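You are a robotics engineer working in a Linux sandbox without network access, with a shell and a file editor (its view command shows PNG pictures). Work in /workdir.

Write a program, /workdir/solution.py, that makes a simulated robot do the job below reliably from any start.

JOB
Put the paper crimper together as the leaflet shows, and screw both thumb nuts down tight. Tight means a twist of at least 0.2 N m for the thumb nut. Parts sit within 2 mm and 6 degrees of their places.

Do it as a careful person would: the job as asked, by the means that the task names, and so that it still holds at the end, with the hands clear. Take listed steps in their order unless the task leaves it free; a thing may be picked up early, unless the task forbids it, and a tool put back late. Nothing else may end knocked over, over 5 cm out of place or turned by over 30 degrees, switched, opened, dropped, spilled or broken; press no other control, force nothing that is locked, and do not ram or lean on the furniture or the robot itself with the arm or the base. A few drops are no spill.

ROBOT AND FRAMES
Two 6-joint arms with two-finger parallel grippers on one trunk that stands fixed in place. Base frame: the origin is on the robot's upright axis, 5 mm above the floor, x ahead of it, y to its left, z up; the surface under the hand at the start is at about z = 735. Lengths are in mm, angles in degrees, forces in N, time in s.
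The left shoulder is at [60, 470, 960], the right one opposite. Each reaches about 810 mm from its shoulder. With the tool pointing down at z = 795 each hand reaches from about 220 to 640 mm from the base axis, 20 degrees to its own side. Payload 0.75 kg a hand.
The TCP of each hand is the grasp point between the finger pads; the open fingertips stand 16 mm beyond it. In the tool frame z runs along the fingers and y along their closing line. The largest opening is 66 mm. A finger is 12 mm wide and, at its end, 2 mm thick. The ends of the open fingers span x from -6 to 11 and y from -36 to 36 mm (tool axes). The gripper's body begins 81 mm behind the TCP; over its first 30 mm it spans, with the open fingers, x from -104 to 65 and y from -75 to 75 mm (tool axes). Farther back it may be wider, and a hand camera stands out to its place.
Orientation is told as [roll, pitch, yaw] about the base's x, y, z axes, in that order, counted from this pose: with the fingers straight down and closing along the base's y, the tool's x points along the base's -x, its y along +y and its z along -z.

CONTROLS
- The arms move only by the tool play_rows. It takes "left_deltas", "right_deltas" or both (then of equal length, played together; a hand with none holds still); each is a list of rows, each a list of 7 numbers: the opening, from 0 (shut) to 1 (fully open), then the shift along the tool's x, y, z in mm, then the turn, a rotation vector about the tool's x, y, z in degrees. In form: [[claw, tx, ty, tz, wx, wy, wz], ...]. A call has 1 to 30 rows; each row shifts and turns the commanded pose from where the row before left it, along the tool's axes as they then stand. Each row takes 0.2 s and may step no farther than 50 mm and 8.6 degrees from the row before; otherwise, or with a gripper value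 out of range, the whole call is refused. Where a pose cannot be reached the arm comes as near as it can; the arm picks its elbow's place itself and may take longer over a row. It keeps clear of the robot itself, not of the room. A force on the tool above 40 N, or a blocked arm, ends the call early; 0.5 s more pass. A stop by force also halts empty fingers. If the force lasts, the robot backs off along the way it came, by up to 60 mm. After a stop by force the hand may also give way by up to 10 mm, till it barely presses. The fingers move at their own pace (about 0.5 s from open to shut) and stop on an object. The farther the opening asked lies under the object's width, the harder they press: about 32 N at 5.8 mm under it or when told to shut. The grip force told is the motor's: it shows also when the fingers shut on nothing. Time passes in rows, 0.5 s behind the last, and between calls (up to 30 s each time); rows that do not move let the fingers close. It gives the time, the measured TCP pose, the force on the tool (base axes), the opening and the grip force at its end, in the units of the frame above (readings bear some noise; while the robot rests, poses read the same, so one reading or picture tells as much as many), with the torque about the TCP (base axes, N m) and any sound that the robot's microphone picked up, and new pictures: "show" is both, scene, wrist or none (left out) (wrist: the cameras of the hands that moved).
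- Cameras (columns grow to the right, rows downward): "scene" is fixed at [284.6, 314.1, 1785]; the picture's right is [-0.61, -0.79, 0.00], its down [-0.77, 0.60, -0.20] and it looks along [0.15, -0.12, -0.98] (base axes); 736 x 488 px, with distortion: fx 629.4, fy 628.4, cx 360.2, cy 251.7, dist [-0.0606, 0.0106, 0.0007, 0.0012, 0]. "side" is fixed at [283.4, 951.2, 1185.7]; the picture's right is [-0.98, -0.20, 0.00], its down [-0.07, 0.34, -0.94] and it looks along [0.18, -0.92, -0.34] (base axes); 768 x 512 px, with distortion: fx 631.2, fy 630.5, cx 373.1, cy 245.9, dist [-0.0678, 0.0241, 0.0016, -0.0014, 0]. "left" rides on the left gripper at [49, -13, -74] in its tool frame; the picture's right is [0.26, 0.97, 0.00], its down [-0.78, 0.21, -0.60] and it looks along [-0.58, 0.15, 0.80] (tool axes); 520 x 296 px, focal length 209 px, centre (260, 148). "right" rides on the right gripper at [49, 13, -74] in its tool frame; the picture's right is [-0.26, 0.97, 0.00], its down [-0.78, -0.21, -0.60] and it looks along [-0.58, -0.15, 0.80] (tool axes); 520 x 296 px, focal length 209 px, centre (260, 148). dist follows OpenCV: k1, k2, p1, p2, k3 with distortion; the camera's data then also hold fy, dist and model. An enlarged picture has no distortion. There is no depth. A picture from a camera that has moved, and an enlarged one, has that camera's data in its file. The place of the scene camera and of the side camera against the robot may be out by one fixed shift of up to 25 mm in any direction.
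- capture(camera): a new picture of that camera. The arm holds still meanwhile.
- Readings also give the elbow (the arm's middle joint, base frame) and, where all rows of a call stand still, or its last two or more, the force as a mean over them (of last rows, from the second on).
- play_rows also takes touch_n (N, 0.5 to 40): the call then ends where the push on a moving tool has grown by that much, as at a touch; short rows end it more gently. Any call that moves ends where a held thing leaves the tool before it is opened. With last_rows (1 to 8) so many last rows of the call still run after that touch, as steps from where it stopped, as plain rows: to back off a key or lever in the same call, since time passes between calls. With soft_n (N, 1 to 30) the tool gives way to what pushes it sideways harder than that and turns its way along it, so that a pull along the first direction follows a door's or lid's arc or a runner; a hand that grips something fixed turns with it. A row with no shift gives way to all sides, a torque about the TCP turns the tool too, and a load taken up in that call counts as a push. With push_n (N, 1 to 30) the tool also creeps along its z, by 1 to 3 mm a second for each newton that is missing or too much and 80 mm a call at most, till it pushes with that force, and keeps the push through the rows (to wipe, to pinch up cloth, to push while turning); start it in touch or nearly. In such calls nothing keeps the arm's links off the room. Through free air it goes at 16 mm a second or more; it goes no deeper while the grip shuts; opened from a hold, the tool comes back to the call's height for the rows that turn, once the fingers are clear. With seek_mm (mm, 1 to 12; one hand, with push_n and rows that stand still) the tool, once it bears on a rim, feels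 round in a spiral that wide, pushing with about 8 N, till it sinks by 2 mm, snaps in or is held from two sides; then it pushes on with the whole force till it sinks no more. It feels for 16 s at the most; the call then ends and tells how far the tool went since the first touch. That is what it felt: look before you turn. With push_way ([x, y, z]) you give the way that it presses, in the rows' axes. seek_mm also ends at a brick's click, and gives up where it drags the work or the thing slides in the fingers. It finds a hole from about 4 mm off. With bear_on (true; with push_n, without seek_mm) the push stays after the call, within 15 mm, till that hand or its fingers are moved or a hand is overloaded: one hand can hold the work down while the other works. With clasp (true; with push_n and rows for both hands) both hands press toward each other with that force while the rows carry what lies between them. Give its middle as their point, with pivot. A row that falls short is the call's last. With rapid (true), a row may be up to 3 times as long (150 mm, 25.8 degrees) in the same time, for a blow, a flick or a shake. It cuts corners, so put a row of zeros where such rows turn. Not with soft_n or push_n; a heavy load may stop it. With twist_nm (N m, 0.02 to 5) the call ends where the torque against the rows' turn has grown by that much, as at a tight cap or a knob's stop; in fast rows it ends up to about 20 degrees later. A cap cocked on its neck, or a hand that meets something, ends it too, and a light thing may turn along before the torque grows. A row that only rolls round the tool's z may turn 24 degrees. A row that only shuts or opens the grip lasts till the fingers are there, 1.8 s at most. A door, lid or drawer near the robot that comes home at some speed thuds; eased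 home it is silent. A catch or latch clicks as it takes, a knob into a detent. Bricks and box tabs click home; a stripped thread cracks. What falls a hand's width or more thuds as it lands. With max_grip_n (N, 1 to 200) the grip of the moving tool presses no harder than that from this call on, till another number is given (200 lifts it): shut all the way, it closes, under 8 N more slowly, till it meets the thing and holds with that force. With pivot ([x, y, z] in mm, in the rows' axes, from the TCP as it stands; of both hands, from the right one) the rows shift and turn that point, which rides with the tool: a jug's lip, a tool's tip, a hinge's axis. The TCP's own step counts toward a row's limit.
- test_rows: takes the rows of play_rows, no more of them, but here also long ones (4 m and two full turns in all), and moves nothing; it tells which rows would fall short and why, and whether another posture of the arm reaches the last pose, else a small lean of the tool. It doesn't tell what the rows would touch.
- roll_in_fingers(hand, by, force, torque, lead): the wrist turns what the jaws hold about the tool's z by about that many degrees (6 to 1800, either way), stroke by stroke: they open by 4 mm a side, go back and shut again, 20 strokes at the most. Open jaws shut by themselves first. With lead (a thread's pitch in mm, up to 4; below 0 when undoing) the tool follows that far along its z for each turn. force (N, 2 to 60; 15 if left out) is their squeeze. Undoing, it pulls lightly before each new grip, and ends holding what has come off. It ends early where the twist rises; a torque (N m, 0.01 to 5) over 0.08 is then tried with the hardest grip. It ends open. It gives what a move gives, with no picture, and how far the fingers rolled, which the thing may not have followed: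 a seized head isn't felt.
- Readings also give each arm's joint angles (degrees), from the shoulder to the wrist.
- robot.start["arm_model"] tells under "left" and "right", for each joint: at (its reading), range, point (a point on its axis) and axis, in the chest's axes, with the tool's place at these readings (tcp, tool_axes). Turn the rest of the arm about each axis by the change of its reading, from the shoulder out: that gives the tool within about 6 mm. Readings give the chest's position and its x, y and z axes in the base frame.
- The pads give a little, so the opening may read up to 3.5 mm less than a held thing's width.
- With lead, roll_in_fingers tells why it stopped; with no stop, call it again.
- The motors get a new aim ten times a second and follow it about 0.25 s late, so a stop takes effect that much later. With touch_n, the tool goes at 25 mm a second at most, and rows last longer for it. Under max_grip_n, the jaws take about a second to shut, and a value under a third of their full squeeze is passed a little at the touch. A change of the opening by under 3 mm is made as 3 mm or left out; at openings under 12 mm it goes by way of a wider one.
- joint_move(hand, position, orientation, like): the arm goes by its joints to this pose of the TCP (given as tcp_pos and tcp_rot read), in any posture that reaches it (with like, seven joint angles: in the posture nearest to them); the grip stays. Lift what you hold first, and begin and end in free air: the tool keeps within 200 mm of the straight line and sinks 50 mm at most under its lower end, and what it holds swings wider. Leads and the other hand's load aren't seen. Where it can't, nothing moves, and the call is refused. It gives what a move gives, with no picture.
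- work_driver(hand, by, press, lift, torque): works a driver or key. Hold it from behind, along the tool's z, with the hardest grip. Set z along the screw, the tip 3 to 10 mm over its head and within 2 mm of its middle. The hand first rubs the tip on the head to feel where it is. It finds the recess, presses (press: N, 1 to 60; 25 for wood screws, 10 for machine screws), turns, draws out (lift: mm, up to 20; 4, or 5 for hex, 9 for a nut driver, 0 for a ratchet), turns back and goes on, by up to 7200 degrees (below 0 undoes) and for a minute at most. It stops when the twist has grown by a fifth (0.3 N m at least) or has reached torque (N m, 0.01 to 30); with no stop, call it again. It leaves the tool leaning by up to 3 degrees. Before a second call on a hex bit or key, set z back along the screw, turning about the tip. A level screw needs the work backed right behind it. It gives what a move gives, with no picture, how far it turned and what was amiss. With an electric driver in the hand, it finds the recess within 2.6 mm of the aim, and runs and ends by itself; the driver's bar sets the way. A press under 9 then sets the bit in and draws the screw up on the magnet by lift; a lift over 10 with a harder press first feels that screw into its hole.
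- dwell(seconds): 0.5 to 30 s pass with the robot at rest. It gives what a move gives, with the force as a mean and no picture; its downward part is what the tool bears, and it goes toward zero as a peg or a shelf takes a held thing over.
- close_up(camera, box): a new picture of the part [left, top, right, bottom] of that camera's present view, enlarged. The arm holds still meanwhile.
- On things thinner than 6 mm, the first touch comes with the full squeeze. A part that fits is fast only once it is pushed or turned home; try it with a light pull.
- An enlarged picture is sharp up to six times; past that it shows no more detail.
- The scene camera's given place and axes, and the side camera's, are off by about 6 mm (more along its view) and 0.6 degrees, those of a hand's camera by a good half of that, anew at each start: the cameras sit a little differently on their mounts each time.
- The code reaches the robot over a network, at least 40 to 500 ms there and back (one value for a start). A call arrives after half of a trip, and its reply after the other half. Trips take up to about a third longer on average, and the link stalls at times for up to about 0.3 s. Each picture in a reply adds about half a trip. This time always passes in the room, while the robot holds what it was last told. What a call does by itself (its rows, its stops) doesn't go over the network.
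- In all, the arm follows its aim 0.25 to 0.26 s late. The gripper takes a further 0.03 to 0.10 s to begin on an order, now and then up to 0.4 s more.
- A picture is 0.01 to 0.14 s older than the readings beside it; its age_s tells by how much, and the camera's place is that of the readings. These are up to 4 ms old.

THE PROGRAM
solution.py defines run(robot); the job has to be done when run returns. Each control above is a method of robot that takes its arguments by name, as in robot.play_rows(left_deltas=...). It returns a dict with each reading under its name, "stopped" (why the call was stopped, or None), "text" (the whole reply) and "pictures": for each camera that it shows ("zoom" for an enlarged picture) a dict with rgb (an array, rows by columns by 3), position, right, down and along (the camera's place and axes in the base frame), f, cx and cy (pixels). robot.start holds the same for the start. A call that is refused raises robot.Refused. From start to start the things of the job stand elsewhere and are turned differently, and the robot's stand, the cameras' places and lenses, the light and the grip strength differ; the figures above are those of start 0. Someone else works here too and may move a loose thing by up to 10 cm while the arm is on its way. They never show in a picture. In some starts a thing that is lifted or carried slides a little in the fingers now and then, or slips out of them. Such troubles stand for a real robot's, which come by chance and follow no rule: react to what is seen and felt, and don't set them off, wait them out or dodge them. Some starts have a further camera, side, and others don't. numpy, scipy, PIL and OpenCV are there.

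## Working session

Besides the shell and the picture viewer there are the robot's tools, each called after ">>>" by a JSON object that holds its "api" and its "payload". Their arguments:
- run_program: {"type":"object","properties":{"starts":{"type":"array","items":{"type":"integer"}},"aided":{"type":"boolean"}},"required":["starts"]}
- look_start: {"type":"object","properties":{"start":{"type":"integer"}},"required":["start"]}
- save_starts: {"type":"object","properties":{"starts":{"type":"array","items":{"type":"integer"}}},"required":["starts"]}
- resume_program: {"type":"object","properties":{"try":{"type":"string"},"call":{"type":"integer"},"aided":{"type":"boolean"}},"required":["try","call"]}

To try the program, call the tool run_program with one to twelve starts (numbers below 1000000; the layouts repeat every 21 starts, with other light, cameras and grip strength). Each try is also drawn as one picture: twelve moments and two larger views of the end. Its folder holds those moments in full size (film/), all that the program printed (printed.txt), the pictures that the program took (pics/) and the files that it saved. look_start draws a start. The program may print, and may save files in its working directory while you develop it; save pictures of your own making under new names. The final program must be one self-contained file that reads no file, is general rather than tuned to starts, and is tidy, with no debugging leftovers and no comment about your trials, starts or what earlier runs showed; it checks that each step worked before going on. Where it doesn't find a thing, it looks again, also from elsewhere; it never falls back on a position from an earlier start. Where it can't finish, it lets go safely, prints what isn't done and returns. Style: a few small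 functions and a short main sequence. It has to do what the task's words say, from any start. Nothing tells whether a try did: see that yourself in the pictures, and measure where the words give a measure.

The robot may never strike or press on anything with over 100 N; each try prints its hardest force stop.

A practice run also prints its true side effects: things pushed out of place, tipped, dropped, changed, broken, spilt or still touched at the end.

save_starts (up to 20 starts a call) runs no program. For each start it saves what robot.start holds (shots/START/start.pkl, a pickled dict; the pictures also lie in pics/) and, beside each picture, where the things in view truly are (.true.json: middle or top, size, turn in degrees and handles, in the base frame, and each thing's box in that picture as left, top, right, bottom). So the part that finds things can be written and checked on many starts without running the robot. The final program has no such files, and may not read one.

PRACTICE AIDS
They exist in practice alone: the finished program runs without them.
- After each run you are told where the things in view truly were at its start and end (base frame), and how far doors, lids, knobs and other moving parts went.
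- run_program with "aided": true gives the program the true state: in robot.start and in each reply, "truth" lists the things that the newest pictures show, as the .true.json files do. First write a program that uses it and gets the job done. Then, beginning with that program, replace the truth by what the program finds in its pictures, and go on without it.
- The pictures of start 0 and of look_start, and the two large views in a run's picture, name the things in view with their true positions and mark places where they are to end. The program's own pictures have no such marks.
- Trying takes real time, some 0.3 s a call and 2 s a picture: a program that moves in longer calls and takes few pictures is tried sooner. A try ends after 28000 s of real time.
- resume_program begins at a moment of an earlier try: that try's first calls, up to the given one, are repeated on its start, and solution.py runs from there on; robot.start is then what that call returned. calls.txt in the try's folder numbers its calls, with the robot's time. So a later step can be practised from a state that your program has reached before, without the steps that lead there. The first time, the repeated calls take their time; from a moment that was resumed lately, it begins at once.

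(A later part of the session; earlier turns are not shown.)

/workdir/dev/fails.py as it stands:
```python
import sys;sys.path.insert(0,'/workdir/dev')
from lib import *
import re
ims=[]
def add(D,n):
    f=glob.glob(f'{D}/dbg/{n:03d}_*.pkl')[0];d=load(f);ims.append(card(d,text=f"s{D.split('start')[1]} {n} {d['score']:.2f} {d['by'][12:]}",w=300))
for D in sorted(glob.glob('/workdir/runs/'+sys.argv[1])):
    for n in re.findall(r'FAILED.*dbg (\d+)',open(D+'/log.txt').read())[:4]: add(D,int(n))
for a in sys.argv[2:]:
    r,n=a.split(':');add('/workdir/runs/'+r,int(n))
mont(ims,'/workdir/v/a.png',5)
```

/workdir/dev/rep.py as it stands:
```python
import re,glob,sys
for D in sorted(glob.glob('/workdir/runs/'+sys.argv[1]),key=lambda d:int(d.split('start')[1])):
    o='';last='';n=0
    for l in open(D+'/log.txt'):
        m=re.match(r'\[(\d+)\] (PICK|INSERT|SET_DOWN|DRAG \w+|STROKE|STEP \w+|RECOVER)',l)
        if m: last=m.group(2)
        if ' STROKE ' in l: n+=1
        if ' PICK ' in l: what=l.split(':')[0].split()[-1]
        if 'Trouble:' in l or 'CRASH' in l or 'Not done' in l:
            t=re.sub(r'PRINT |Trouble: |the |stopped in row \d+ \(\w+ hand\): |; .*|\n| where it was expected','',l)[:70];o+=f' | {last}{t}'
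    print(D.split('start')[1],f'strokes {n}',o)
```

>>> {"api": "run_program", "payload": {"starts": [109,111,112,113,114,116,117,118,119,120,121,122], "aided": true}}

```text
start 109: the program ran to its end; ended at 1584 s after 979 calls; force stops 0; side effects: none; picture: runs/032_start109/film.png
truly, at the start (base frame, mm): crimper frame middle [540.0, 245.0, 806.0], turned -89.0 degrees; drive roller middle [643.0, 57.0, 779.0], turned 95.0 degrees; upper roller middle [578.0, 59.0, 779.0], turned -78.0 degrees; bearing block middle [304.0, 3.0, 755.0], turned 8.0 degrees; bearing block middle [556.0, -205.0, 755.0], turned 68.0 degrees; top plate middle [511.0, 46.0, 771.0], turned -83.0 degrees; thumb nut middle [426.0, -133.0, 755.0], turned 113.0 degrees; thumb nut middle [501.0, -258.0, 755.0], turned -140.0 degrees; crimper parts board middle [591.0, -9.0, 766.0], turned -83.0 degrees
truly, at the end (base frame, mm): crimper frame middle [527.0, 271.0, 806.0], turned -88.0 degrees; drive roller middle [527.0, 261.0, 794.0], turned -178.0 degrees; upper roller middle [528.0, 271.0, 823.0], turned -178.0 degrees; bearing block middle [529.0, 231.0, 836.0], turned 92.0 degrees; bearing block middle [526.0, 311.0, 836.0], turned -88.0 degrees; top plate middle [527.0, 272.0, 849.0], turned -88.0 degrees; thumb nut middle [548.0, 232.0, 861.0], turned 142.0 degrees; thumb nut middle [507.0, 310.0, 861.0], turned -89.0 degrees
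A thumb nut is down, with 0.39 N m at th
A thumb nut is down, with 0.36 N m at th
The crimper is assembled and both thumb

start 111: the program ran to its end; ended at 1484 s after 911 calls; force stops 0; side effects: none; picture: runs/032_start111/film.png
truly, at the start (base frame, mm): crimper frame middle [471.0, 233.0, 801.0], turned -98.0 degrees; drive roller middle [563.0, 47.0, 774.0], turned 89.0 degrees; upper roller middle [497.0, 57.0, 774.0], turned -95.0 degrees; bearing block middle [337.0, -28.0, 750.0], turned -165.0 degrees; bearing block middle [415.0, -163.0, 751.0], turned 141.0 degrees; top plate middle [429.0, 51.0, 766.0], turned -89.0 degrees; thumb nut middle [620.0, -218.0, 750.0], turned -85.0 degrees; thumb nut middle [622.0, -85.0, 753.0], turned 76.0 degrees; crimper parts board middle [503.0, -13.0, 761.0], turned -89.0 degrees
truly, at the end (base frame, mm): crimper frame middle [471.0, 233.0, 801.0], turned -98.0 degrees; drive roller middle [469.0, 223.0, 789.0], turned 172.0 degrees; upper roller middle [470.0, 232.0, 818.0], turned 172.0 degrees; bearing block middle [465.0, 193.0, 831.0], turned -98.0 degrees; bearing block middle [476.0, 272.0, 831.0], turned 82.0 degrees; top plate middle [470.0, 234.0, 844.0], turned -98.0 degrees; thumb nut middle [458.0, 275.0, 856.0], turned 2.0 degrees; thumb nut middle [484.0, 191.0, 856.0], turned -130.0 degrees
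A thumb nut is down, with 0.37 N m at th
A thumb nut is down, with 0.39 N m at th
The crimper is assembled and both thumb

start 112: the program ran to its end; ended at 1760 s after 1075 calls; force stops 0; side effects: none; picture: runs/032_start112/film.png
truly, at the start (base frame, mm): crimper frame middle [530.0, 258.0, 796.0], turned -77.0 degrees; drive roller middle [571.0, 22.0, 769.0], turned 90.0 degrees; upper roller middle [505.0, 29.0, 769.0], turned -82.0 degrees; bearing block middle [442.0, -254.0, 745.0], turned 5.0 degrees; bearing block middle [289.0, 52.0, 745.0], turned 157.0 degrees; top plate middle [437.0, 21.0, 761.0], turned -87.0 degrees; thumb nut middle [598.0, 130.0, 745.0], turned -100.0 degrees; thumb nut middle [590.0, -221.0, 745.0], turned 54.0 degrees; crimper parts board middle [514.0, -40.0, 756.0], turned -87.0 degrees
truly, at the end (base frame, mm): crimper frame middle [523.0, 295.0, 796.0], turned -81.0 degrees; drive roller middle [524.0, 285.0, 784.0], turned -171.0 degrees; upper roller middle [523.0, 295.0, 813.0], turned -171.0 degrees; bearing block middle [516.0, 334.0, 826.0], turned 99.0 degrees; bearing block middle [529.0, 256.0, 826.0], turned 99.0 degrees; top plate middle [522.0, 295.0, 839.0], turned -81.0 degrees; thumb nut middle [548.0, 259.0, 851.0], turned 57.0 degrees; thumb nut middle [497.0, 332.0, 851.0], turned 134.0 degrees
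A thumb nut is down, with 0.37 N m at th
A thumb nut is down, with 0.44 N m at th
The crimper is assembled and both thumb

start 113: the program ran to its end; ended at 2327 s after 1314 calls; force stops 0; side effects: none; picture: runs/032_start113/film.png
truly, at the start (base frame, mm): crimper frame middle [556.0, 181.0, 804.0], turned -57.0 degrees; drive roller middle [612.0, -57.0, 777.0], turned 92.0 degrees; upper roller middle [547.0, -51.0, 777.0], turned -90.0 degrees; bearing block middle [394.0, -17.0, 753.0], turned -83.0 degrees; bearing block middle [690.0, -183.0, 755.0], turned 94.0 degrees; top plate middle [479.0, -61.0, 769.0], turned -86.0 degrees; thumb nut middle [569.0, -176.0, 761.0], turned 120.0 degrees; thumb nut middle [265.0, -90.0, 753.0], turned 34.0 degrees; crimper parts board middle [557.0, -121.0, 765.0], turned -86.0 degrees
truly, at the end (base frame, mm): crimper frame middle [496.0, 216.0, 804.0], turned -58.0 degrees; drive roller middle [501.0, 207.0, 792.0], turned -148.0 degrees; upper roller middle [496.0, 216.0, 821.0], turned -148.0 degrees; bearing block middle [517.0, 182.0, 834.0], turned -58.0 degrees; bearing block middle [474.0, 250.0, 834.0], turned -58.0 degrees; top plate middle [495.0, 216.0, 847.0], turned -58.0 degrees; thumb nut middle [533.0, 192.0, 859.0], turned -174.0 degrees; thumb nut middle [458.0, 240.0, 859.0], turned -57.0 degrees
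A thumb nut is down, with 0.38 N m at th
A thumb nut is down, with 0.37 N m at th
The crimper is assembled and both thumb

start 114: the program ran to its end; ended at 1532 s after 833 calls; force stops 0; side effects: none; picture: runs/032_start114/film.png
truly, at the start (base frame, mm): crimper frame middle [533.0, 260.0, 792.0], turned -94.0 degrees; drive roller middle [594.0, 80.0, 765.0], turned 95.0 degrees; upper roller middle [528.0, 83.0, 765.0], turned -86.0 degrees; bearing block middle [638.0, -45.0, 749.0], turned 63.0 degrees; bearing block middle [436.0, -107.0, 743.0], turned 36.0 degrees; top plate middle [461.0, 69.0, 757.0], turned -83.0 degrees; thumb nut middle [548.0, -167.0, 741.0], turned 178.0 degrees; thumb nut middle [384.0, 105.0, 741.0], turned -142.0 degrees; crimper parts board middle [542.0, 14.0, 753.0], turned -83.0 degrees
truly, at the end (base frame, mm): crimper frame middle [532.0, 260.0, 792.0], turned -94.0 degrees; drive roller middle [532.0, 250.0, 780.0], turned 176.0 degrees; upper roller middle [532.0, 259.0, 809.0], turned 176.0 degrees; bearing block middle [529.0, 219.0, 822.0], turned -94.0 degrees; bearing block middle [535.0, 299.0, 822.0], turned 86.0 degrees; top plate middle [532.0, 260.0, 835.0], turned -94.0 degrees; thumb nut middle [516.0, 301.0, 847.0], turned -94.0 degrees; thumb nut middle [548.0, 218.0, 847.0], turned -177.0 degrees
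A thumb nut is down, with 0.39 N m at th
A thumb nut is down, with 0.41 N m at th
The crimper is assembled and both thumb

start 116: the program ran to its end; ended at 1856 s after 1130 calls; force stops 0; side effects: none; picture: runs/032_start116/film.png
truly, at the start (base frame, mm): crimper frame middle [495.0, 152.0, 800.0], turned -100.0 degrees; drive roller middle [553.0, -32.0, 773.0], turned 93.0 degrees; upper roller middle [487.0, -25.0, 773.0], turned -86.0 degrees; bearing block middle [331.0, -281.0, 749.0], turned 177.0 degrees; bearing block middle [579.0, -155.0, 757.0], turned -170.0 degrees; top plate middle [420.0, -35.0, 765.0], turned -86.0 degrees; thumb nut middle [474.0, -160.0, 757.0], turned 97.0 degrees; thumb nut middle [555.0, -211.0, 757.0], turned -56.0 degrees; crimper parts board middle [497.0, -95.0, 760.0], turned -86.0 degrees
truly, at the end (base frame, mm): crimper frame middle [482.0, 175.0, 800.0], turned -99.0 degrees; drive roller middle [480.0, 166.0, 788.0], turned 171.0 degrees; upper roller middle [482.0, 175.0, 817.0], turned 171.0 degrees; bearing block middle [488.0, 215.0, 830.0], turned -99.0 degrees; bearing block middle [476.0, 136.0, 830.0], turned -99.0 degrees; top plate middle [482.0, 175.0, 843.0], turned -99.0 degrees; thumb nut middle [494.0, 133.0, 855.0], turned 88.0 degrees; thumb nut middle [470.0, 218.0, 855.0], turned 21.0 degrees
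A thumb nut is down, with 0.28 N m at th
A thumb nut is down, with 0.31 N m at th
The crimper is assembled and both thumb

start 117: the program ran to its end; ended at 1483 s after 887 calls; force stops 0; side effects: none; picture: runs/032_start117/film.png
truly, at the start (base frame, mm): crimper frame middle [564.0, 242.0, 804.0], turned -87.0 degrees; drive roller middle [589.0, 40.0, 777.0], turned 95.0 degrees; upper roller middle [523.0, 42.0, 777.0], turned -86.0 degrees; bearing block middle [605.0, -47.0, 761.0], turned -57.0 degrees; bearing block middle [425.0, -123.0, 754.0], turned 104.0 degrees; top plate middle [456.0, 28.0, 769.0], turned -83.0 degrees; thumb nut middle [345.0, -219.0, 753.0], turned -143.0 degrees; thumb nut middle [477.0, -256.0, 753.0], turned 18.0 degrees; crimper parts board middle [537.0, -27.0, 765.0], turned -83.0 degrees
truly, at the end (base frame, mm): crimper frame middle [530.0, 290.0, 804.0], turned -86.0 degrees; drive roller middle [531.0, 279.0, 792.0], turned -176.0 degrees; upper roller middle [531.0, 290.0, 821.0], turned -176.0 degrees; bearing block middle [528.0, 329.0, 834.0], turned 94.0 degrees; top plate middle [530.0, 290.0, 847.0], turned -86.0 degrees; thumb nut middle [509.0, 329.0, 859.0], turned -93.0 degrees; thumb nut middle [552.0, 251.0, 859.0], turned 64.0 degrees
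A thumb nut is down, with 0.42 N m at th
A thumb nut is down, with 0.37 N m at th
The crimper is assembled and both thumb

start 118: the program ran to its end; ended at 1516 s after 950 calls; force stops 0; side effects: none; picture: runs/032_start118/film.png
truly, at the start (base frame, mm): crimper frame middle [522.0, 234.0, 803.0], turned -90.0 degrees; drive roller middle [634.0, -20.0, 776.0], turned 82.0 degrees; upper roller middle [570.0, -5.0, 776.0], turned -86.0 degrees; bearing block middle [485.0, 104.0, 752.0], turned -159.0 degrees; bearing block middle [394.0, -78.0, 752.0], turned -129.0 degrees; top plate middle [502.0, -4.0, 768.0], turned -94.0 degrees; thumb nut middle [548.0, -197.0, 760.0], turned 150.0 degrees; thumb nut middle [637.0, 214.0, 752.0], turned 56.0 degrees; crimper parts board middle [570.0, -75.0, 764.0], turned -94.0 degrees
truly, at the end (base frame, mm): crimper frame middle [497.0, 351.0, 803.0], turned -85.0 degrees; drive roller middle [498.0, 340.0, 791.0], turned -175.0 degrees; upper roller middle [496.0, 351.0, 820.0], turned -175.0 degrees; bearing block middle [500.0, 312.0, 833.0], turned -85.0 degrees; bearing block middle [493.0, 391.0, 833.0], turned -85.0 degrees; top plate middle [497.0, 351.0, 846.0], turned -85.0 degrees; thumb nut middle [474.0, 389.0, 858.0], turned -110.0 degrees; thumb nut middle [519.0, 313.0, 858.0], turned 68.0 degrees
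A thumb nut is down, with 0.31 N m at th
A thumb nut is down, with 0.40 N m at th
The crimper is assembled and both thumb

start 119: the program ran to its end; ended at 1790 s after 1005 calls; force stops 0; side effects: none; picture: runs/032_start119/film.png
truly, at the start (base frame, mm): crimper frame middle [546.0, 178.0, 805.0], turned -75.0 degrees; drive roller middle [598.0, -55.0, 778.0], turned 101.0 degrees; upper roller middle [532.0, -55.0, 778.0], turned -86.0 degrees; bearing block middle [643.0, 69.0, 754.0], turned 100.0 degrees; bearing block middle [477.0, -226.0, 762.0], turned -168.0 degrees; top plate middle [466.0, -72.0, 770.0], turned -80.0 degrees; thumb nut middle [418.0, 209.0, 754.0], turned -148.0 degrees; thumb nut middle [644.0, -236.0, 762.0], turned -169.0 degrees; crimper parts board middle [549.0, -123.0, 766.0], turned -80.0 degrees
truly, at the end (base frame, mm): crimper frame middle [514.0, 262.0, 805.0], turned -79.0 degrees; drive roller middle [516.0, 252.0, 793.0], turned -169.0 degrees; upper roller middle [515.0, 262.0, 822.0], turned -169.0 degrees; bearing block middle [522.0, 223.0, 836.0], turned 101.0 degrees; bearing block middle [507.0, 301.0, 836.0], turned -79.0 degrees; top plate middle [514.0, 262.0, 848.0], turned -79.0 degrees; thumb nut middle [541.0, 226.0, 860.0], turned -77.0 degrees; thumb nut middle [488.0, 297.0, 860.0], turned -74.0 degrees
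A thumb nut is down, with 0.35 N m at th
A thumb nut is down, with 0.38 N m at th
The crimper is assembled and both thumb

start 120: the program ran to its end; ended at 1460 s after 906 calls; force stops 0; side effects: none; picture: runs/032_start120/film.png
truly, at the start (base frame, mm): crimper frame middle [532.0, 183.0, 804.0], turned -108.0 degrees; drive roller middle [608.0, -34.0, 777.0], turned 104.0 degrees; upper roller middle [542.0, -35.0, 777.0], turned -101.0 degrees; bearing block middle [391.0, 11.0, 753.0], turned -114.0 degrees; bearing block middle [311.0, 9.0, 753.0], turned 61.0 degrees; top plate middle [476.0, -51.0, 769.0], turned -80.0 degrees; thumb nut middle [677.0, -196.0, 761.0], turned -47.0 degrees; thumb nut middle [602.0, -215.0, 761.0], turned 93.0 degrees; crimper parts board middle [559.0, -103.0, 765.0], turned -80.0 degrees
truly, at the end (base frame, mm): crimper frame middle [530.0, 252.0, 804.0], turned -108.0 degrees; drive roller middle [527.0, 242.0, 792.0], turned 162.0 degrees; upper roller middle [530.0, 251.0, 821.0], turned 162.0 degrees; bearing block middle [518.0, 214.0, 834.0], turned -108.0 degrees; bearing block middle [542.0, 289.0, 834.0], turned 72.0 degrees; top plate middle [530.0, 252.0, 847.0], turned -108.0 degrees; thumb nut middle [536.0, 208.0, 859.0], turned -17.0 degrees; thumb nut middle [524.0, 296.0, 859.0], turned 171.0 degrees
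A thumb nut is down, with 0.30 N m at th
A thumb nut is down, with 0.31 N m at th
The crimper is assembled and both thumb

start 121: the program ran to its end; ended at 1694 s after 985 calls; force stops 0; side effects: none; picture: runs/032_start121/film.png
truly, at the start (base frame, mm): crimper frame middle [530.0, 115.0, 803.0], turned -86.0 degrees; drive roller middle [618.0, -70.0, 776.0], turned 84.0 degrees; upper roller middle [553.0, -58.0, 776.0], turned -92.0 degrees; bearing block middle [637.0, -307.0, 752.0], turned 136.0 degrees; bearing block middle [302.0, -144.0, 752.0], turned 150.0 degrees; top plate middle [485.0, -60.0, 768.0], turned -92.0 degrees; thumb nut middle [282.0, 45.0, 752.0], turned 28.0 degrees; thumb nut middle [453.0, -267.0, 755.0], turned 8.0 degrees; crimper parts board middle [556.0, -128.0, 764.0], turned -92.0 degrees
truly, at the end (base frame, mm): crimper frame middle [479.0, 193.0, 803.0], turned -89.0 degrees; drive roller middle [479.0, 183.0, 791.0], turned -178.0 degrees; upper roller middle [478.0, 194.0, 820.0], turned -179.0 degrees; bearing block middle [478.0, 234.0, 834.0], turned -89.0 degrees; bearing block middle [479.0, 154.0, 834.0], turned -89.0 degrees; top plate middle [479.0, 194.0, 846.0], turned -89.0 degrees; thumb nut middle [499.0, 154.0, 858.0], turned 46.0 degrees; thumb nut middle [459.0, 233.0, 858.0], turned 168.0 degrees
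A thumb nut is down, with 0.37 N m at th
A thumb nut is down, with 0.36 N m at th
The crimper is assembled and both thumb

start 122: the program ran to its end; ended at 2202 s after 1116 calls; force stops 0; side effects: none; picture: runs/032_start122/film.png
truly, at the start (base frame, mm): crimper frame middle [520.0, 250.0, 790.0], turned -79.0 degrees; drive roller middle [622.0, 32.0, 763.0], turned 83.0 degrees; upper roller middle [558.0, 47.0, 763.0], turned -97.0 degrees; bearing block middle [649.0, -179.0, 741.0], turned 70.0 degrees; bearing block middle [381.0, 47.0, 739.0], turned -100.0 degrees; top plate middle [490.0, 47.0, 755.0], turned -94.0 degrees; thumb nut middle [535.0, -248.0, 739.0], turned 58.0 degrees; thumb nut middle [477.0, -245.0, 739.0], turned -51.0 degrees; crimper parts board middle [558.0, -23.0, 750.0], turned -94.0 degrees
truly, at the end (base frame, mm): crimper frame middle [520.0, 250.0, 790.0], turned -79.0 degrees; drive roller middle [522.0, 239.0, 778.0], turned -169.0 degrees; upper roller middle [520.0, 250.0, 807.0], turned -169.0 degrees; bearing block middle [513.0, 289.0, 820.0], turned -79.0 degrees; bearing block middle [527.0, 211.0, 820.0], turned -79.0 degrees; top plate middle [520.0, 250.0, 833.0], turned -80.0 degrees; thumb nut middle [546.0, 214.0, 845.0], turned 128.0 degrees; thumb nut middle [494.0, 286.0, 845.0], turned 9.0 degrees
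A thumb nut is down, with 0.38 N m at th
A thumb nut is down, with 0.36 N m at th
The crimper is assembled and both thumb
```

```bash
cd /workdir; rm -rf /tmp/src_032; cp -r src /tmp/src_032; python dev/rep.py '032*'; grep -h STOP runs/032_*/log.txt | cut -c1-200 | head -20; ls runs/032_start117/film
```

```text
109 strokes 16  | PICK[296] bearing block is not
111 strokes 17  | PICK[270] bearing block is not
112 strokes 16  | PICK[255] bearing block is not | SET_DOWN[456] left arm stopped: held thing left tool | RECOVER[468] thumb nut is not | RECOVER[478] thumb nut is not
113 strokes 16  | SET_DOWN[387] bearing block is not | PICK[579] right arm stopped: held thing left tool | PICK[878] left arm stopped: held thing left tool | PICK[1004] left arm stopped: held thing left tool | PICK[1080] left arm stopped: held thing left tool
114 strokes 16 
116 strokes 16  | PICK[410] left arm stopped: held thing left tool | INSERT[516] top plate does not go in | PICK[585] right arm stopped: held thing left tool
117 strokes 16 
118 strokes 16  | STEP fasten[437] thumb nut is not
119 strokes 16  | PICK[711] right arm stopped: held thing left tool | SET_DOWN[736] right arm stopped: held thing left tool
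120 strokes 16 
121 strokes 16 
122 strokes 16  | INSERT[278] drive roller does not go in
[456] play_rows STOP stopped in row 7 (left hand): the held thing left the tool; the commanded pose is now the measured one | left joints allow a turn about the tool's z of: [170.0, -170.0] / heard: t
[579] play_rows STOP stopped in row 8 (right hand): the held thing left the tool; the commanded pose is now the measured one | right joints allow a turn about the tool's z of: [170.0, -170.0] / stoppe
[878] play_rows STOP stopped in row 9 (left hand): the held thing left the tool; the commanded pose is now the measured one | left joints allow a turn about the tool's z of: [170.0, -170.0] / stopped 
[1004] play_rows STOP stopped in row 7 (left hand): the held thing left the tool; the commanded pose is now the measured one | left joints allow a turn about the tool's z of: [180.0, -170.0] / stopped
[1080] play_rows STOP stopped in row 7 (left hand): the held thing left the tool; the commanded pose is now the measured one | left joints allow a turn about the tool's z of: [180.0, -170.0] / stopped
[410] play_rows STOP stopped in row 9 (left hand): the held thing left the tool; the commanded pose is now the measured one | left joints allow a turn about the tool's z of: [130.0, -210.0] / stopped 
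[585] play_rows STOP stopped in row 6 (right hand): the held thing left the tool; the commanded pose is now the measured one | right joints allow a turn about the tool's z of: [180.0, -170.0] / stoppe
[711] play_rows STOP stopped in row 8 (right hand): the held thing left the tool; the commanded pose is now the measured one | right joints allow a turn about the tool's z of: [180.0, -170.0] / stoppe
[736] play_rows STOP stopped in row 5 (right hand): the held thing left the tool; the commanded pose is now the measured one | right joints allow a turn about the tool's z of: [170.0, -170.0] / stoppe
00_0s.png
01_50s.png
02_101s.png
03_145s.png
04_225s.png
05_346s.png
06_540s.png
07_703s.png
08_867s.png
09_1014s.png
10_1251s.png
11_1483s.png
```

View /workdir/runs/032_start117/film.png

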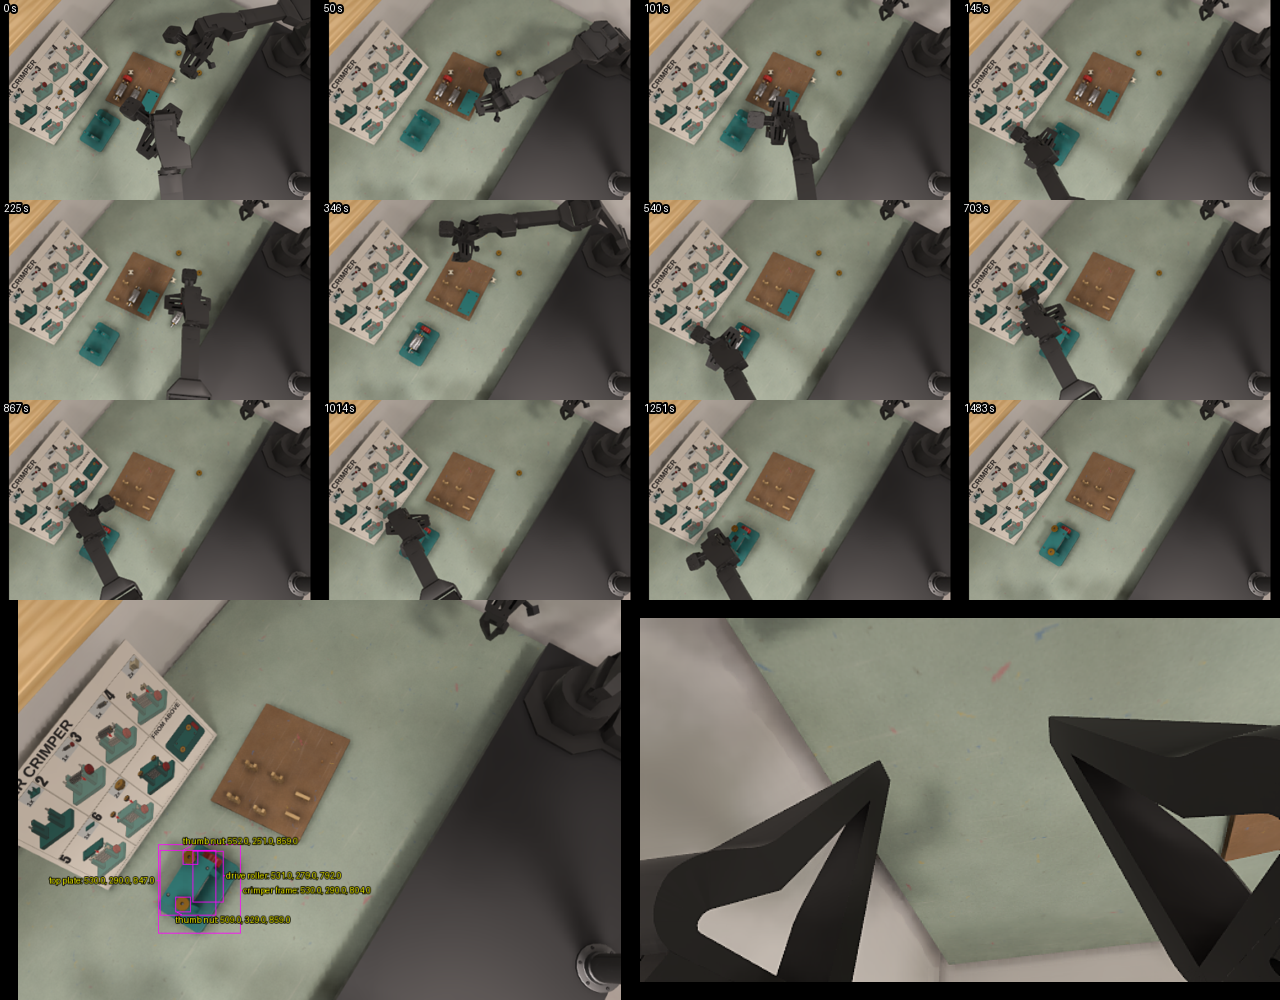

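```bash
cd /workdir; show(){ awk -F'[][]' -v a=$2 -v b=$3 '$2>=a && $2<=b' runs/032_start$1/log.txt | grep -v '^\[[0-9]*\]    ' | cut -c1-${4:-190}; }; echo == 112; show 112 435 500 260; echo == 122; show 122 190 300
```

```text
== 112
[438]   check_seat plate d207 0.89 moved [-0.7  0.1 -0.3 -0.2 -0.4 -0.3] in frame [ -0.7   0.1 101.7] yaw -0.3 tilt 0.4
[438] STEP fasten  t 645.2
[442]   examine nut d209 0.87 moved [ 1.1  0.2  1.   0.3  0.6 -0.3] 
[442] PICK thumb nut: [596.4 129.3 744.7] yaw -0.3 tilt 0.7 err [-1.6 -0.7 -0.3] true yaw -100.0 tilt 0 | left lean 24 w 26 cost 6 final False t 651.6
[446]   take_hold nut d210 0.87 moved [ 0.3  0.3  0.2 -0.   0.  -0.8] 
[449]   take_hold nut d211 0.88 moved [ 0.2 -0.2  0.2  0.1 -0.2 -0.1] 
[455] SET_DOWN [320.   20.  743.7] yaw -60.0 tilt 0.0 t 677.0
[456] play_rows STOP stopped in row 7 (left hand): the held thing left the tool; the commanded pose is now the measured one | left joints allow a turn about the tool's z of: [170.0, -170.0] / heard: thud / stopped in row 7 (left hand): the held thing left the 
[456] PRINT Trouble: the left arm stopped: stopped in row 7 (left hand): the held thing left the tool; the commanded pose is now the measured one
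[456] RECOVER  t 679.4
[465] search scene 2.1s
[468]   sight FAILED thumb nut dbg 218 0.55
[468] PRINT Trouble: the thumb nut is not where it was expected
[468] RECOVER  t 694.0
[475] search scene 2.1s
[478]   sight FAILED thumb nut dbg 225 0.55
[478] PRINT Trouble: the thumb nut is not where it was expected
[478] RECOVER  t 706.4
[485] search scene 2.1s
[488]   examine frame d232 0.80 moved [-1.4  0.1  0.7  0.2  0.1  0.3] 
[489]   sight FAILED thumb nut dbg 233 0.17
[492] search left 0.0s
[496] search right 0.0s
[500] search left 0.0s
== 122
[191]   check_hold roller d102 0.64 moved [ 0.1 -0.  -0.5  0.  -0.6 -0. ] HELD in frame [  0.5   0.7 124.2] yaw 0.0 tilt 0.4
[193]   sight_frame frame d103 0.76 moved [-0.2 -1.2  0.3 -0.2  0.1 -0. ] HELD in frame [  0.2   1.8 115.1   0.1  -0.1  -0. ] F [ 1.7 -0.8  3.5]
[194]   check_hold roller d105 0.64 moved [-0.   0.   0.4 -0.  -0.1 -0. ] HELD in frame [  0.2   1.8 115.5] yaw -0.0 tilt 0.2
[202]   check_hold roller d107 0.66 moved [-0.2  0.   0.1 -0.   0.7 -0. ] HELD in frame [ -1.6  -0.7 100.5] yaw -0.2 tilt 0.8
[204]   check_hold roller d109 0.64 moved [-0. -0.  0. -0.  0. -0.] HELD in frame [-1.1 -0.  92.5] yaw 0.5 tilt 0.9
[208]   check_hold roller d111 0.67 moved [ 0.1 -0.  -0.   0.  -0.4 -0. ] HELD in frame [ -0.6   0.6 115.4] yaw 0.3 tilt 0.4
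[210]   sight_frame frame d112 0.76 moved [-0.1  0.1  0.2  0.1 -0.   0. ] HELD in frame [  2.8   2.3 120.9   0.4  -0.3   0.2] F [ 2.6 -2.1  0. ]
[211]   check_hold roller d114 0.67 moved [ 0.1 -0.  -0.6  0.  -0.4 -0. ] HELD in frame [  2.9   2.3 120.3] yaw 0.2 tilt 0.8
[219]   check_hold roller d116 0.67 moved [-0.2 -0.   0.5 -0.   0.5 -0. ] HELD in frame [ -0.2  -0.2 100.5] yaw -0.0 tilt 0.4
[221]   check_hold roller d118 0.50 moved [-0. -0. -0. -0. -0. -0.] HELD in frame [-1.  -0.1 94.1] yaw 0.2 tilt 0.5
[223]   check_hold roller d120 0.67 moved [ 0.1 -0.   0.   0.  -0.2 -0. ] HELD in frame [  0.3   1.  115.4] yaw 0.4 tilt 0.5
[225]   sight_frame frame d121 0.74 moved [-0.   0.2  0.  -0.  -0.  -0. ] HELD in frame [  2.3   0.9 118.9   0.3  -0.4  -0.1] F [-10.1   3.8  -3.6]
[226]   check_hold roller d123 0.67 moved [-0.  -0.  -0.1 -0.   0.1 -0. ] HELD in frame [  2.3   0.9 118.8] yaw -0.1 tilt 0.4
[234]   check_hold roller d125 0.69 moved [-0.  -0.  -0.1 -0.   0.  -0. ] HELD in frame [ 0.7  0.1 99.2] yaw 0.2 tilt 0.2
[236]   check_hold roller d127 0.62 moved [ 0.  -0.  -0.  -0.   0.4  0. ] HELD in frame [ 0.9  0.9 96.5] yaw 0.4 tilt 0.3
[238]   check_hold roller d129 0.69 moved [ 0.1 -0.  -0.1  0.  -0.1 -0. ] HELD in frame [  1.7   2.3 116. ] yaw 0.4 tilt 0.4
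[240]   sight_frame frame d130 0.72 moved [ 0.2 -0.1  0.1 -0.   0.   0.1] HELD in frame [  1.1  -0.2 114.8  -0.2  -0.2  -0.2] F [ 8.1 -5.5 -7.2]
[241]   check_hold roller d132 0.68 moved [-0.1 -0.   0.1 -0.   0.2 -0. ] HELD in frame [  1.1  -0.2 114.9] yaw -0.2 tilt 0.2
[248]   check_hold roller d134 0.68 moved [-0.  -0.   0.  -0.   0.1  0. ] HELD in frame [-1.  -1.8 98.9] yaw 0.1 tilt 0.3
[250]   check_hold roller d136 0.69 moved [-0.  -0.   0.1 -0.   0.  -0. ] HELD in frame [-1.2 -0.5 94.6] yaw -0.0 tilt 0.3
[252]   check_hold roller d138 0.69 moved [ 0.1 -0.  -0.1 -0.  -0.1 -0. ] HELD in frame [ -0.5   1.1 115. ] yaw -0.0 tilt 0.4
[254]   sight_frame frame d139 0.75 moved [-0.3 -0.  -0.3  0.  -0.  -0. ] HELD in frame [  0.3   1.7 119.1   0.3  -0.1   0.1] F [-14.3   6.1  -2.2]
[255]   check_hold roller d141 0.67 moved [ 0.1 -0.  -0.2  0.  -0.1 -0. ] HELD in frame [  0.4   1.7 118.9] yaw 0.1 tilt 0.3
[258]   check_hold roller d143 0.68 moved [-0.1 -0.   0.2 -0.   0.4  0. ] HELD in frame [-0.3 -0.  99.7] yaw -0.1 tilt 0.6
[260]   check_hold roller d145 0.55 moved [ 0. -0.  0. -0. -0.  0.] HELD in frame [ 0.4  0.1 93.1] yaw -0.1 tilt 0.3
[263]   check_hold roller d147 0.69 moved [ 0.  -0.  -0.1  0.  -0.1 -0. ] HELD in frame [  2.    2.3 116.1] yaw 0.1 tilt 0.2
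[265]   sight_frame frame d148 0.74 moved [ 0.1  0.   0.4  0.  -0.   0. ] HELD in frame [  1.    0.9 114.4  -0.1   0.1   0. ] F [18.9 -8.4 -4.9]
[266]   check_hold roller d150 0.68 moved [ 0.  -0.   0.  -0.  -0.1 -0. ] HELD in frame [  1.    0.9 114.4] yaw 0.0 tilt 0.1
[271]   check_hold roller d152 0.69 moved [-0.1 -0.   0.  -0.   0.2  0. ] HELD in frame [ -0.8  -0.6 100.2] yaw 0.2 tilt 0.3
[273]   check_hold roller d154 0.50 moved [-0.  -0.   0.1 -0.   0.4 -0. ] HELD in frame [-0.8 -0.4 93.4] yaw 0.1 tilt 0.5
[278] PRINT Trouble: the drive roller does not go in
[278] RECOVER  t 493.7
```

```bash
cd /workdir; cat > dev/sh.sh <<'E'
# usage: bash dev/sh.sh RUN_startS from to [width]
awk -F'[][]' -v a=$2 -v b=$3 '$2>=a && $2<=b' /workdir/runs/$1/log.txt | grep -v '^\[[0-9]*\]    ' | sed -E 's/moved \[[^]]*\] HELD in frame/HELD/' | cut -c1-${4:-170}
E
bash dev/sh.sh 032_start122 278 345; echo == 116; bash dev/sh.sh 032_start116 400 570 | grep -v sight_frame;  echo == 112; bash dev/sh.sh 032_start112 500 640 | grep -v "search \(left\|right\)" | head -30; cd dev; python fails.py '032*' | tail -20
```

```text
[278] PRINT Trouble: the drive roller does not go in
[278] RECOVER  t 493.7
[301] search scene 8.9s
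[301] SET_DOWN [320.  200.  746.7] yaw -60.0 tilt 3.3 t 498.4
[304]   check_hold roller d177 0.52 moved [ 0.  -0.  -0.2 -0.   0.4  0. ] 
[312]   examine roller d179 0.47 moved [ 0.2  0.3 -0.   0.   0.   0.1] 
[312] PICK drive roller: [319.8 202.  746. ] yaw -59.8 tilt 4.0 err [-1.   1.9 -1.3] true yaw -139.0 tilt 86 | left lean 4 w 30 cost 0 final True t 542.6
[316]   take_hold roller d180 0.59 moved [ 0.2 -0.3 -0.  -0.   0.  -0.1] 
[320]   take_hold roller d181 0.63 moved [-0.2 -0.2  0.  -0.  -0.  -0. ] 
[324] INSERT open 28.1 slip [-1.1  0.  -0.1  0.   0.1  0. ] t 568.1
[325]   check_hold roller d183 0.55 moved [ 0.2 -0.   0.7 -0.   0.2  0. ] 
[329]   check_hold roller d185 0.68 HELD [  0.3  -1.5 124.3] yaw -0.3 tilt 0.2
[331]   sight_frame frame d186 0.75 HELD [ -0.6  -1.  114.5   0.1   0.2  -0.1] F [-2.3 -0.4  3.5]
[332]   check_hold roller d188 0.67 HELD [ -0.6  -1.  114.6] yaw -0.1 tilt 0.2
[340]   check_hold roller d190 0.68 HELD [-0.7 -1.2 97.3] yaw -0.2 tilt 0.7
[342]   check_hold roller d192 0.68 HELD [ 0.   0.  91.5] yaw 0.2 tilt 0.5
== 116
[403]   take_hold plate d177 0.95 moved [-0.2 -0.   0.9 -0.3  0.6  0.2] 
[406]   take_hold plate d178 0.94 moved [ 0.1 -0.  -0.3 -0.1 -0.1 -0.1] 
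[410] play_rows STOP stopped in row 9 (left hand): the held thing left the tool; the commanded pose is now the measured one | left joints allow a turn about the tool's z 
[410] PRINT Trouble: the left arm stopped: stopped in row 9 (left hand): the held thing left the tool; the commanded pose is now the measured one
[410] RECOVER  t 640.0
[424] search scene 3.2s
[427]   examine plate d189 0.87 moved [ 0.9  1.5  0.7  0.5 -0.6 -0.1] 
[427] PICK top plate: [413.3 -33.3 766.1] yaw -86.6 tilt 0.8 err [-7.7  0.7  1.1] true yaw -86.0 tilt 0 | left lean 21 w 54 cost 6 final True t 659.2
[431]   take_hold plate d190 0.94 moved [-0.2 -0.2  0.8 -0.5  0.8  0.4] 
[434]   take_hold plate d191 0.93 moved [ 0.5  0.3 -0.  -0.1 -0.2 -0.1] 
[439] INSERT open 53.5 slip [-0.1  0.  -1.4  0.  -0.   0. ] t 680.5
[440]   check_hold plate d193 0.49 moved [ 0.5  0.1  0.  -0.4 -0.1  0.2] 
[444]   check_hold plate d195 0.46 HELD [ -0.8  -0.4 141.8] yaw -0.3 tilt 0.4
[449]   check_hold plate d198 0.49 HELD [ -2.6   0.5 130.7] yaw -1.0 tilt 0.4
[457]   check_hold plate d200 0.39 HELD [ -0.1   0.9 123.1] yaw 0.6 tilt 0.9
[459]   check_hold plate d202 0.45 HELD [  0.5   3.  132.6] yaw 0.5 tilt 1.1
[464]   check_hold plate d205 0.44 HELD [ -2.3   0.1 131.7] yaw 0.5 tilt 0.4
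[469]   check_hold plate d207 0.42 HELD [  1.    0.9 122.9] yaw 0.2 tilt 0.4
[471]   check_hold plate d209 0.44 HELD [  1.3   2.2 132.2] yaw 0.2 tilt 0.5
[476]   check_hold plate d212 0.52 HELD [ -1.    0.6 132.5] yaw 0.1 tilt 0.3
[482]   check_hold plate d214 0.50 HELD [  0.6   1.  122.9] yaw 0.2 tilt 0.7
[484]   check_hold plate d216 0.43 HELD [  0.2   2.  133.4] yaw -0.0 tilt 0.6
[489]   check_hold plate d219 0.43 HELD [  0.2  -0.9 131.5] yaw 0.2 tilt 0.4
[492]   check_hold plate d221 0.50 HELD [ -0.2  -0.1 123. ] yaw 0.3 tilt 0.5
[494]   check_hold plate d223 0.45 HELD [ -0.2  -0.  133.7] yaw 0.2 tilt 0.7
[499]   check_hold plate d226 0.44 HELD [ -0.1  -1.8 131.3] yaw 0.2 tilt 0.1
[504]   check_hold plate d228 0.43 HELD [  0.7   1.9 122.4] yaw 0.4 tilt 0.3
[506]   check_hold plate d230 0.41 HELD [  1.1   3.5 134.3] yaw 0.3 tilt 0.4
[511]   check_hold plate d233 0.45 HELD [  0.8  -0.1 132.6] yaw 0.0 tilt 0.3
[515]   check_hold plate d235 0.44 HELD [  0.1  -0.3 122.7] yaw 0.2 tilt 0.3
[516] PRINT Trouble: the top plate does not go in
[516] RECOVER  t 796.1
[523] search scene 2.5s
[523] SET_DOWN [320.  140.  750.5] yaw 0.2 tilt 1.3 t 800.0
[526]   check_hold plate d242 0.39 moved [-0.1  0.   0.1 -0.2 -0.   0. ] 
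[534]   examine plate d244 0.76 moved [-1.5 -1.5 -3.2  0.8  1.4  0.4] 
[534] PICK top plate: [318.9 136.1 744. ] yaw 0.7 tilt 0.2 err [-8.1  2.1 -1. ] true yaw 0.0 tilt 0 | left lean 0 w 54 cost 15 final True t 825.4
[538]   take_hold plate d245 0.93 moved [ 0.3  0.4  1.3  0.   0.3 -0. ] 
[541]   take_hold plate d246 0.93 moved [ 0.4 -0.3  0.2 -0.1  0.   0. ] 
[545] INSERT open 53.5 slip [ 0.3  0.   0.7  0.  -0.1  0. ] t 845.6
[546]   check_hold plate d248 0.81 moved [ 0.4  0.1  0.6 -0.3  0.1  0.1] 
[550]   check_hold plate d250 0.86 HELD [  0.2  -1.4 140.5] yaw 0.3 tilt 0.2
[555]   check_hold plate d253 0.87 HELD [ -1.5   0.8 131.3] yaw 0.2 tilt 0.5
[558]   check_hold plate d255 0.60 HELD [ -0.9  -0.2 116.8] yaw 0.3 tilt 0.4
[560]   check_hold plate d257 0.86 HELD [ -1.   -0.1 108.1] yaw 0.2 tilt 0.2
[562]   check_hold plate d259 0.86 HELD [ -0.2   0.1 105.6] yaw -0.1 tilt 0.2
[566]   check_seat plate d260 0.84 moved [-0.3  0.  -0.4 -0.   0.2 -0. ] in frame [ -0.3   0.  101.6] yaw -0.0 tilt 0.2
[566] STEP fasten  t 873.7
[570]   examine nut d262 0.72 moved [ 3.  -1.5  0.7  0.2  0.1  0.8] 
[570] PICK thumb nut: [ 467.7 -159.   758.2] yaw 0.6 tilt 0.2 err [-5.3  1.   1.2] true yaw 97.0 tilt 0 | right lean 0 w 26 cost 0 final False t 880.5
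== 112
[515]   examine nut d236 0.66 moved [-1.7  0.  -1.1 -0.3 -0.2 -0.4] 
[515] PICK thumb nut: [523.7  81.9 752.9] yaw -179.0 tilt 179.4 err [-1.3 -1.1 -0.1] true yaw -44.0 tilt 180 | left lean 10 w 26 cost 14 final False t 751.3
[519]   take_hold nut d237 0.79 moved [ 0.5  0.2 -0.4  0.6  0.9 -0.3] 
[523]   take_hold nut d238 0.80 moved [-0.1  0.1  0.1  0.2 -0.  -0.5] 
[529] SET_DOWN [320.   50.  745.7] yaw -152.0 tilt 169.8 t 807.9
[533]   check_hold nut d240 0.83 moved [-0.3 -0.   2.4  0.5 -0.8 -0.2] 
[541]   examine nut d242 0.69 moved [ 0.8  0.5  0.5 -0.9 -9.5  0.1] 
[541] PICK thumb nut: [320.4  47.5 745.4] yaw -152.1 tilt 179.2 err [-2.6  0.5 -1.6] true yaw -16.0 tilt 170 | left lean 35 w 26 cost 28 final False t 829.3
[545]   take_hold nut d243 0.79 moved [-0.4 -0.5 -0.4  0.2 -0.2 -0.2] 
[548]   take_hold nut d244 0.81 moved [ 0.4  0.4 -0.1 -0.1  0.2 -0.5] 
[553] SET_DOWN [320.   20.  749.4] yaw 5.0 tilt 95.0 t 856.5
[557]   check_hold nut d246 0.81 moved [ 0.1 -0.1  0.1 -0.1  0.3 -0.3] 
[565]   examine nut d248 0.72 moved [-1.5  0.3 -1.6 -3.  -3.8  0.7] 
[565] PICK thumb nut: [320.9  18.7 750.7] yaw -0.5 tilt 89.8 err [-1.1  0.7  0.7] true yaw -180.0 tilt 90 | right lean 40 w 26 cost 20 final False t 883.0
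[570]   take_hold nut d249 0.79 moved [ 1.9  1.6  0.4  0.6 -0.6 -0.1] 
[573]   take_hold nut d250 0.84 moved [-0.4  0.5  0.  -0.1  0.2 -0.8] 
[576] SET_DOWN [295.   20.  743.7] yaw 165.0 tilt 0.0 t 904.9
[580]   check_hold nut d252 0.60 moved [ 0.2 -0.6 -0.1  0.   0.1  0.7] 
[589]   examine nut d254 0.74 moved [ 2.1  2.3  1.5  0.5 -0.2  0.2] 
[589] PICK thumb nut: [295.2  20.9 745.3] yaw 165.1 tilt 0.3 err [-0.8  0.9  0.3] true yaw 33.0 tilt 0 | left lean 0 w 26 cost 1 final True t 934.2
[593]   take_hold nut d255 0.75 moved [ 0.3  0.3  0.4  0.6 -0.4 -0.3] 
[596]   take_hold nut d256 0.82 moved [-0.1 -0.1  0.2  0.2 -0.3 -0.2] 
[600] INSERT open 24.8 slip [-0.3  0.3 -0.5 -0.1 -0.1  0. ] t 953.5
[601]   check_hold nut d258 0.80 moved [ 0.2 -0.1  0.2 -0.8 -0.2 -0.4] 
[605]   check_hold nut d260 0.63 HELD [ 40.7  19.7 148.5] yaw -75.5 tilt 0.2
[607]   sight_frame frame d261 0.88 HELD [ 40.5  18.7 136.9   0.3   0.4 -74.9] F [ 4.9 -2.7  3.8]
[608]   check_hold nut d263 0.64 HELD [ 40.5  18.6 137. ] yaw -75.6 tilt 0.5
[613]   check_hold nut d265 0.85 HELD [ 39.9  19.3 120.5] yaw -75.8 tilt 0.7
[617]   check_seat nut d266 0.85 moved [-0.5  0.2  3.2 -0.3 -0.2 -0.8] in frame [ 40.   19.5 120.2] yaw -75.8 tilt 0.4
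[621]   screw_down nut d267 0.88 moved [ 0.1 -0.4  0.2  0.1  0.  -0.3] in frame [ 39.7  19.3 120.4] yaw -76.2 tilt 0.3
```

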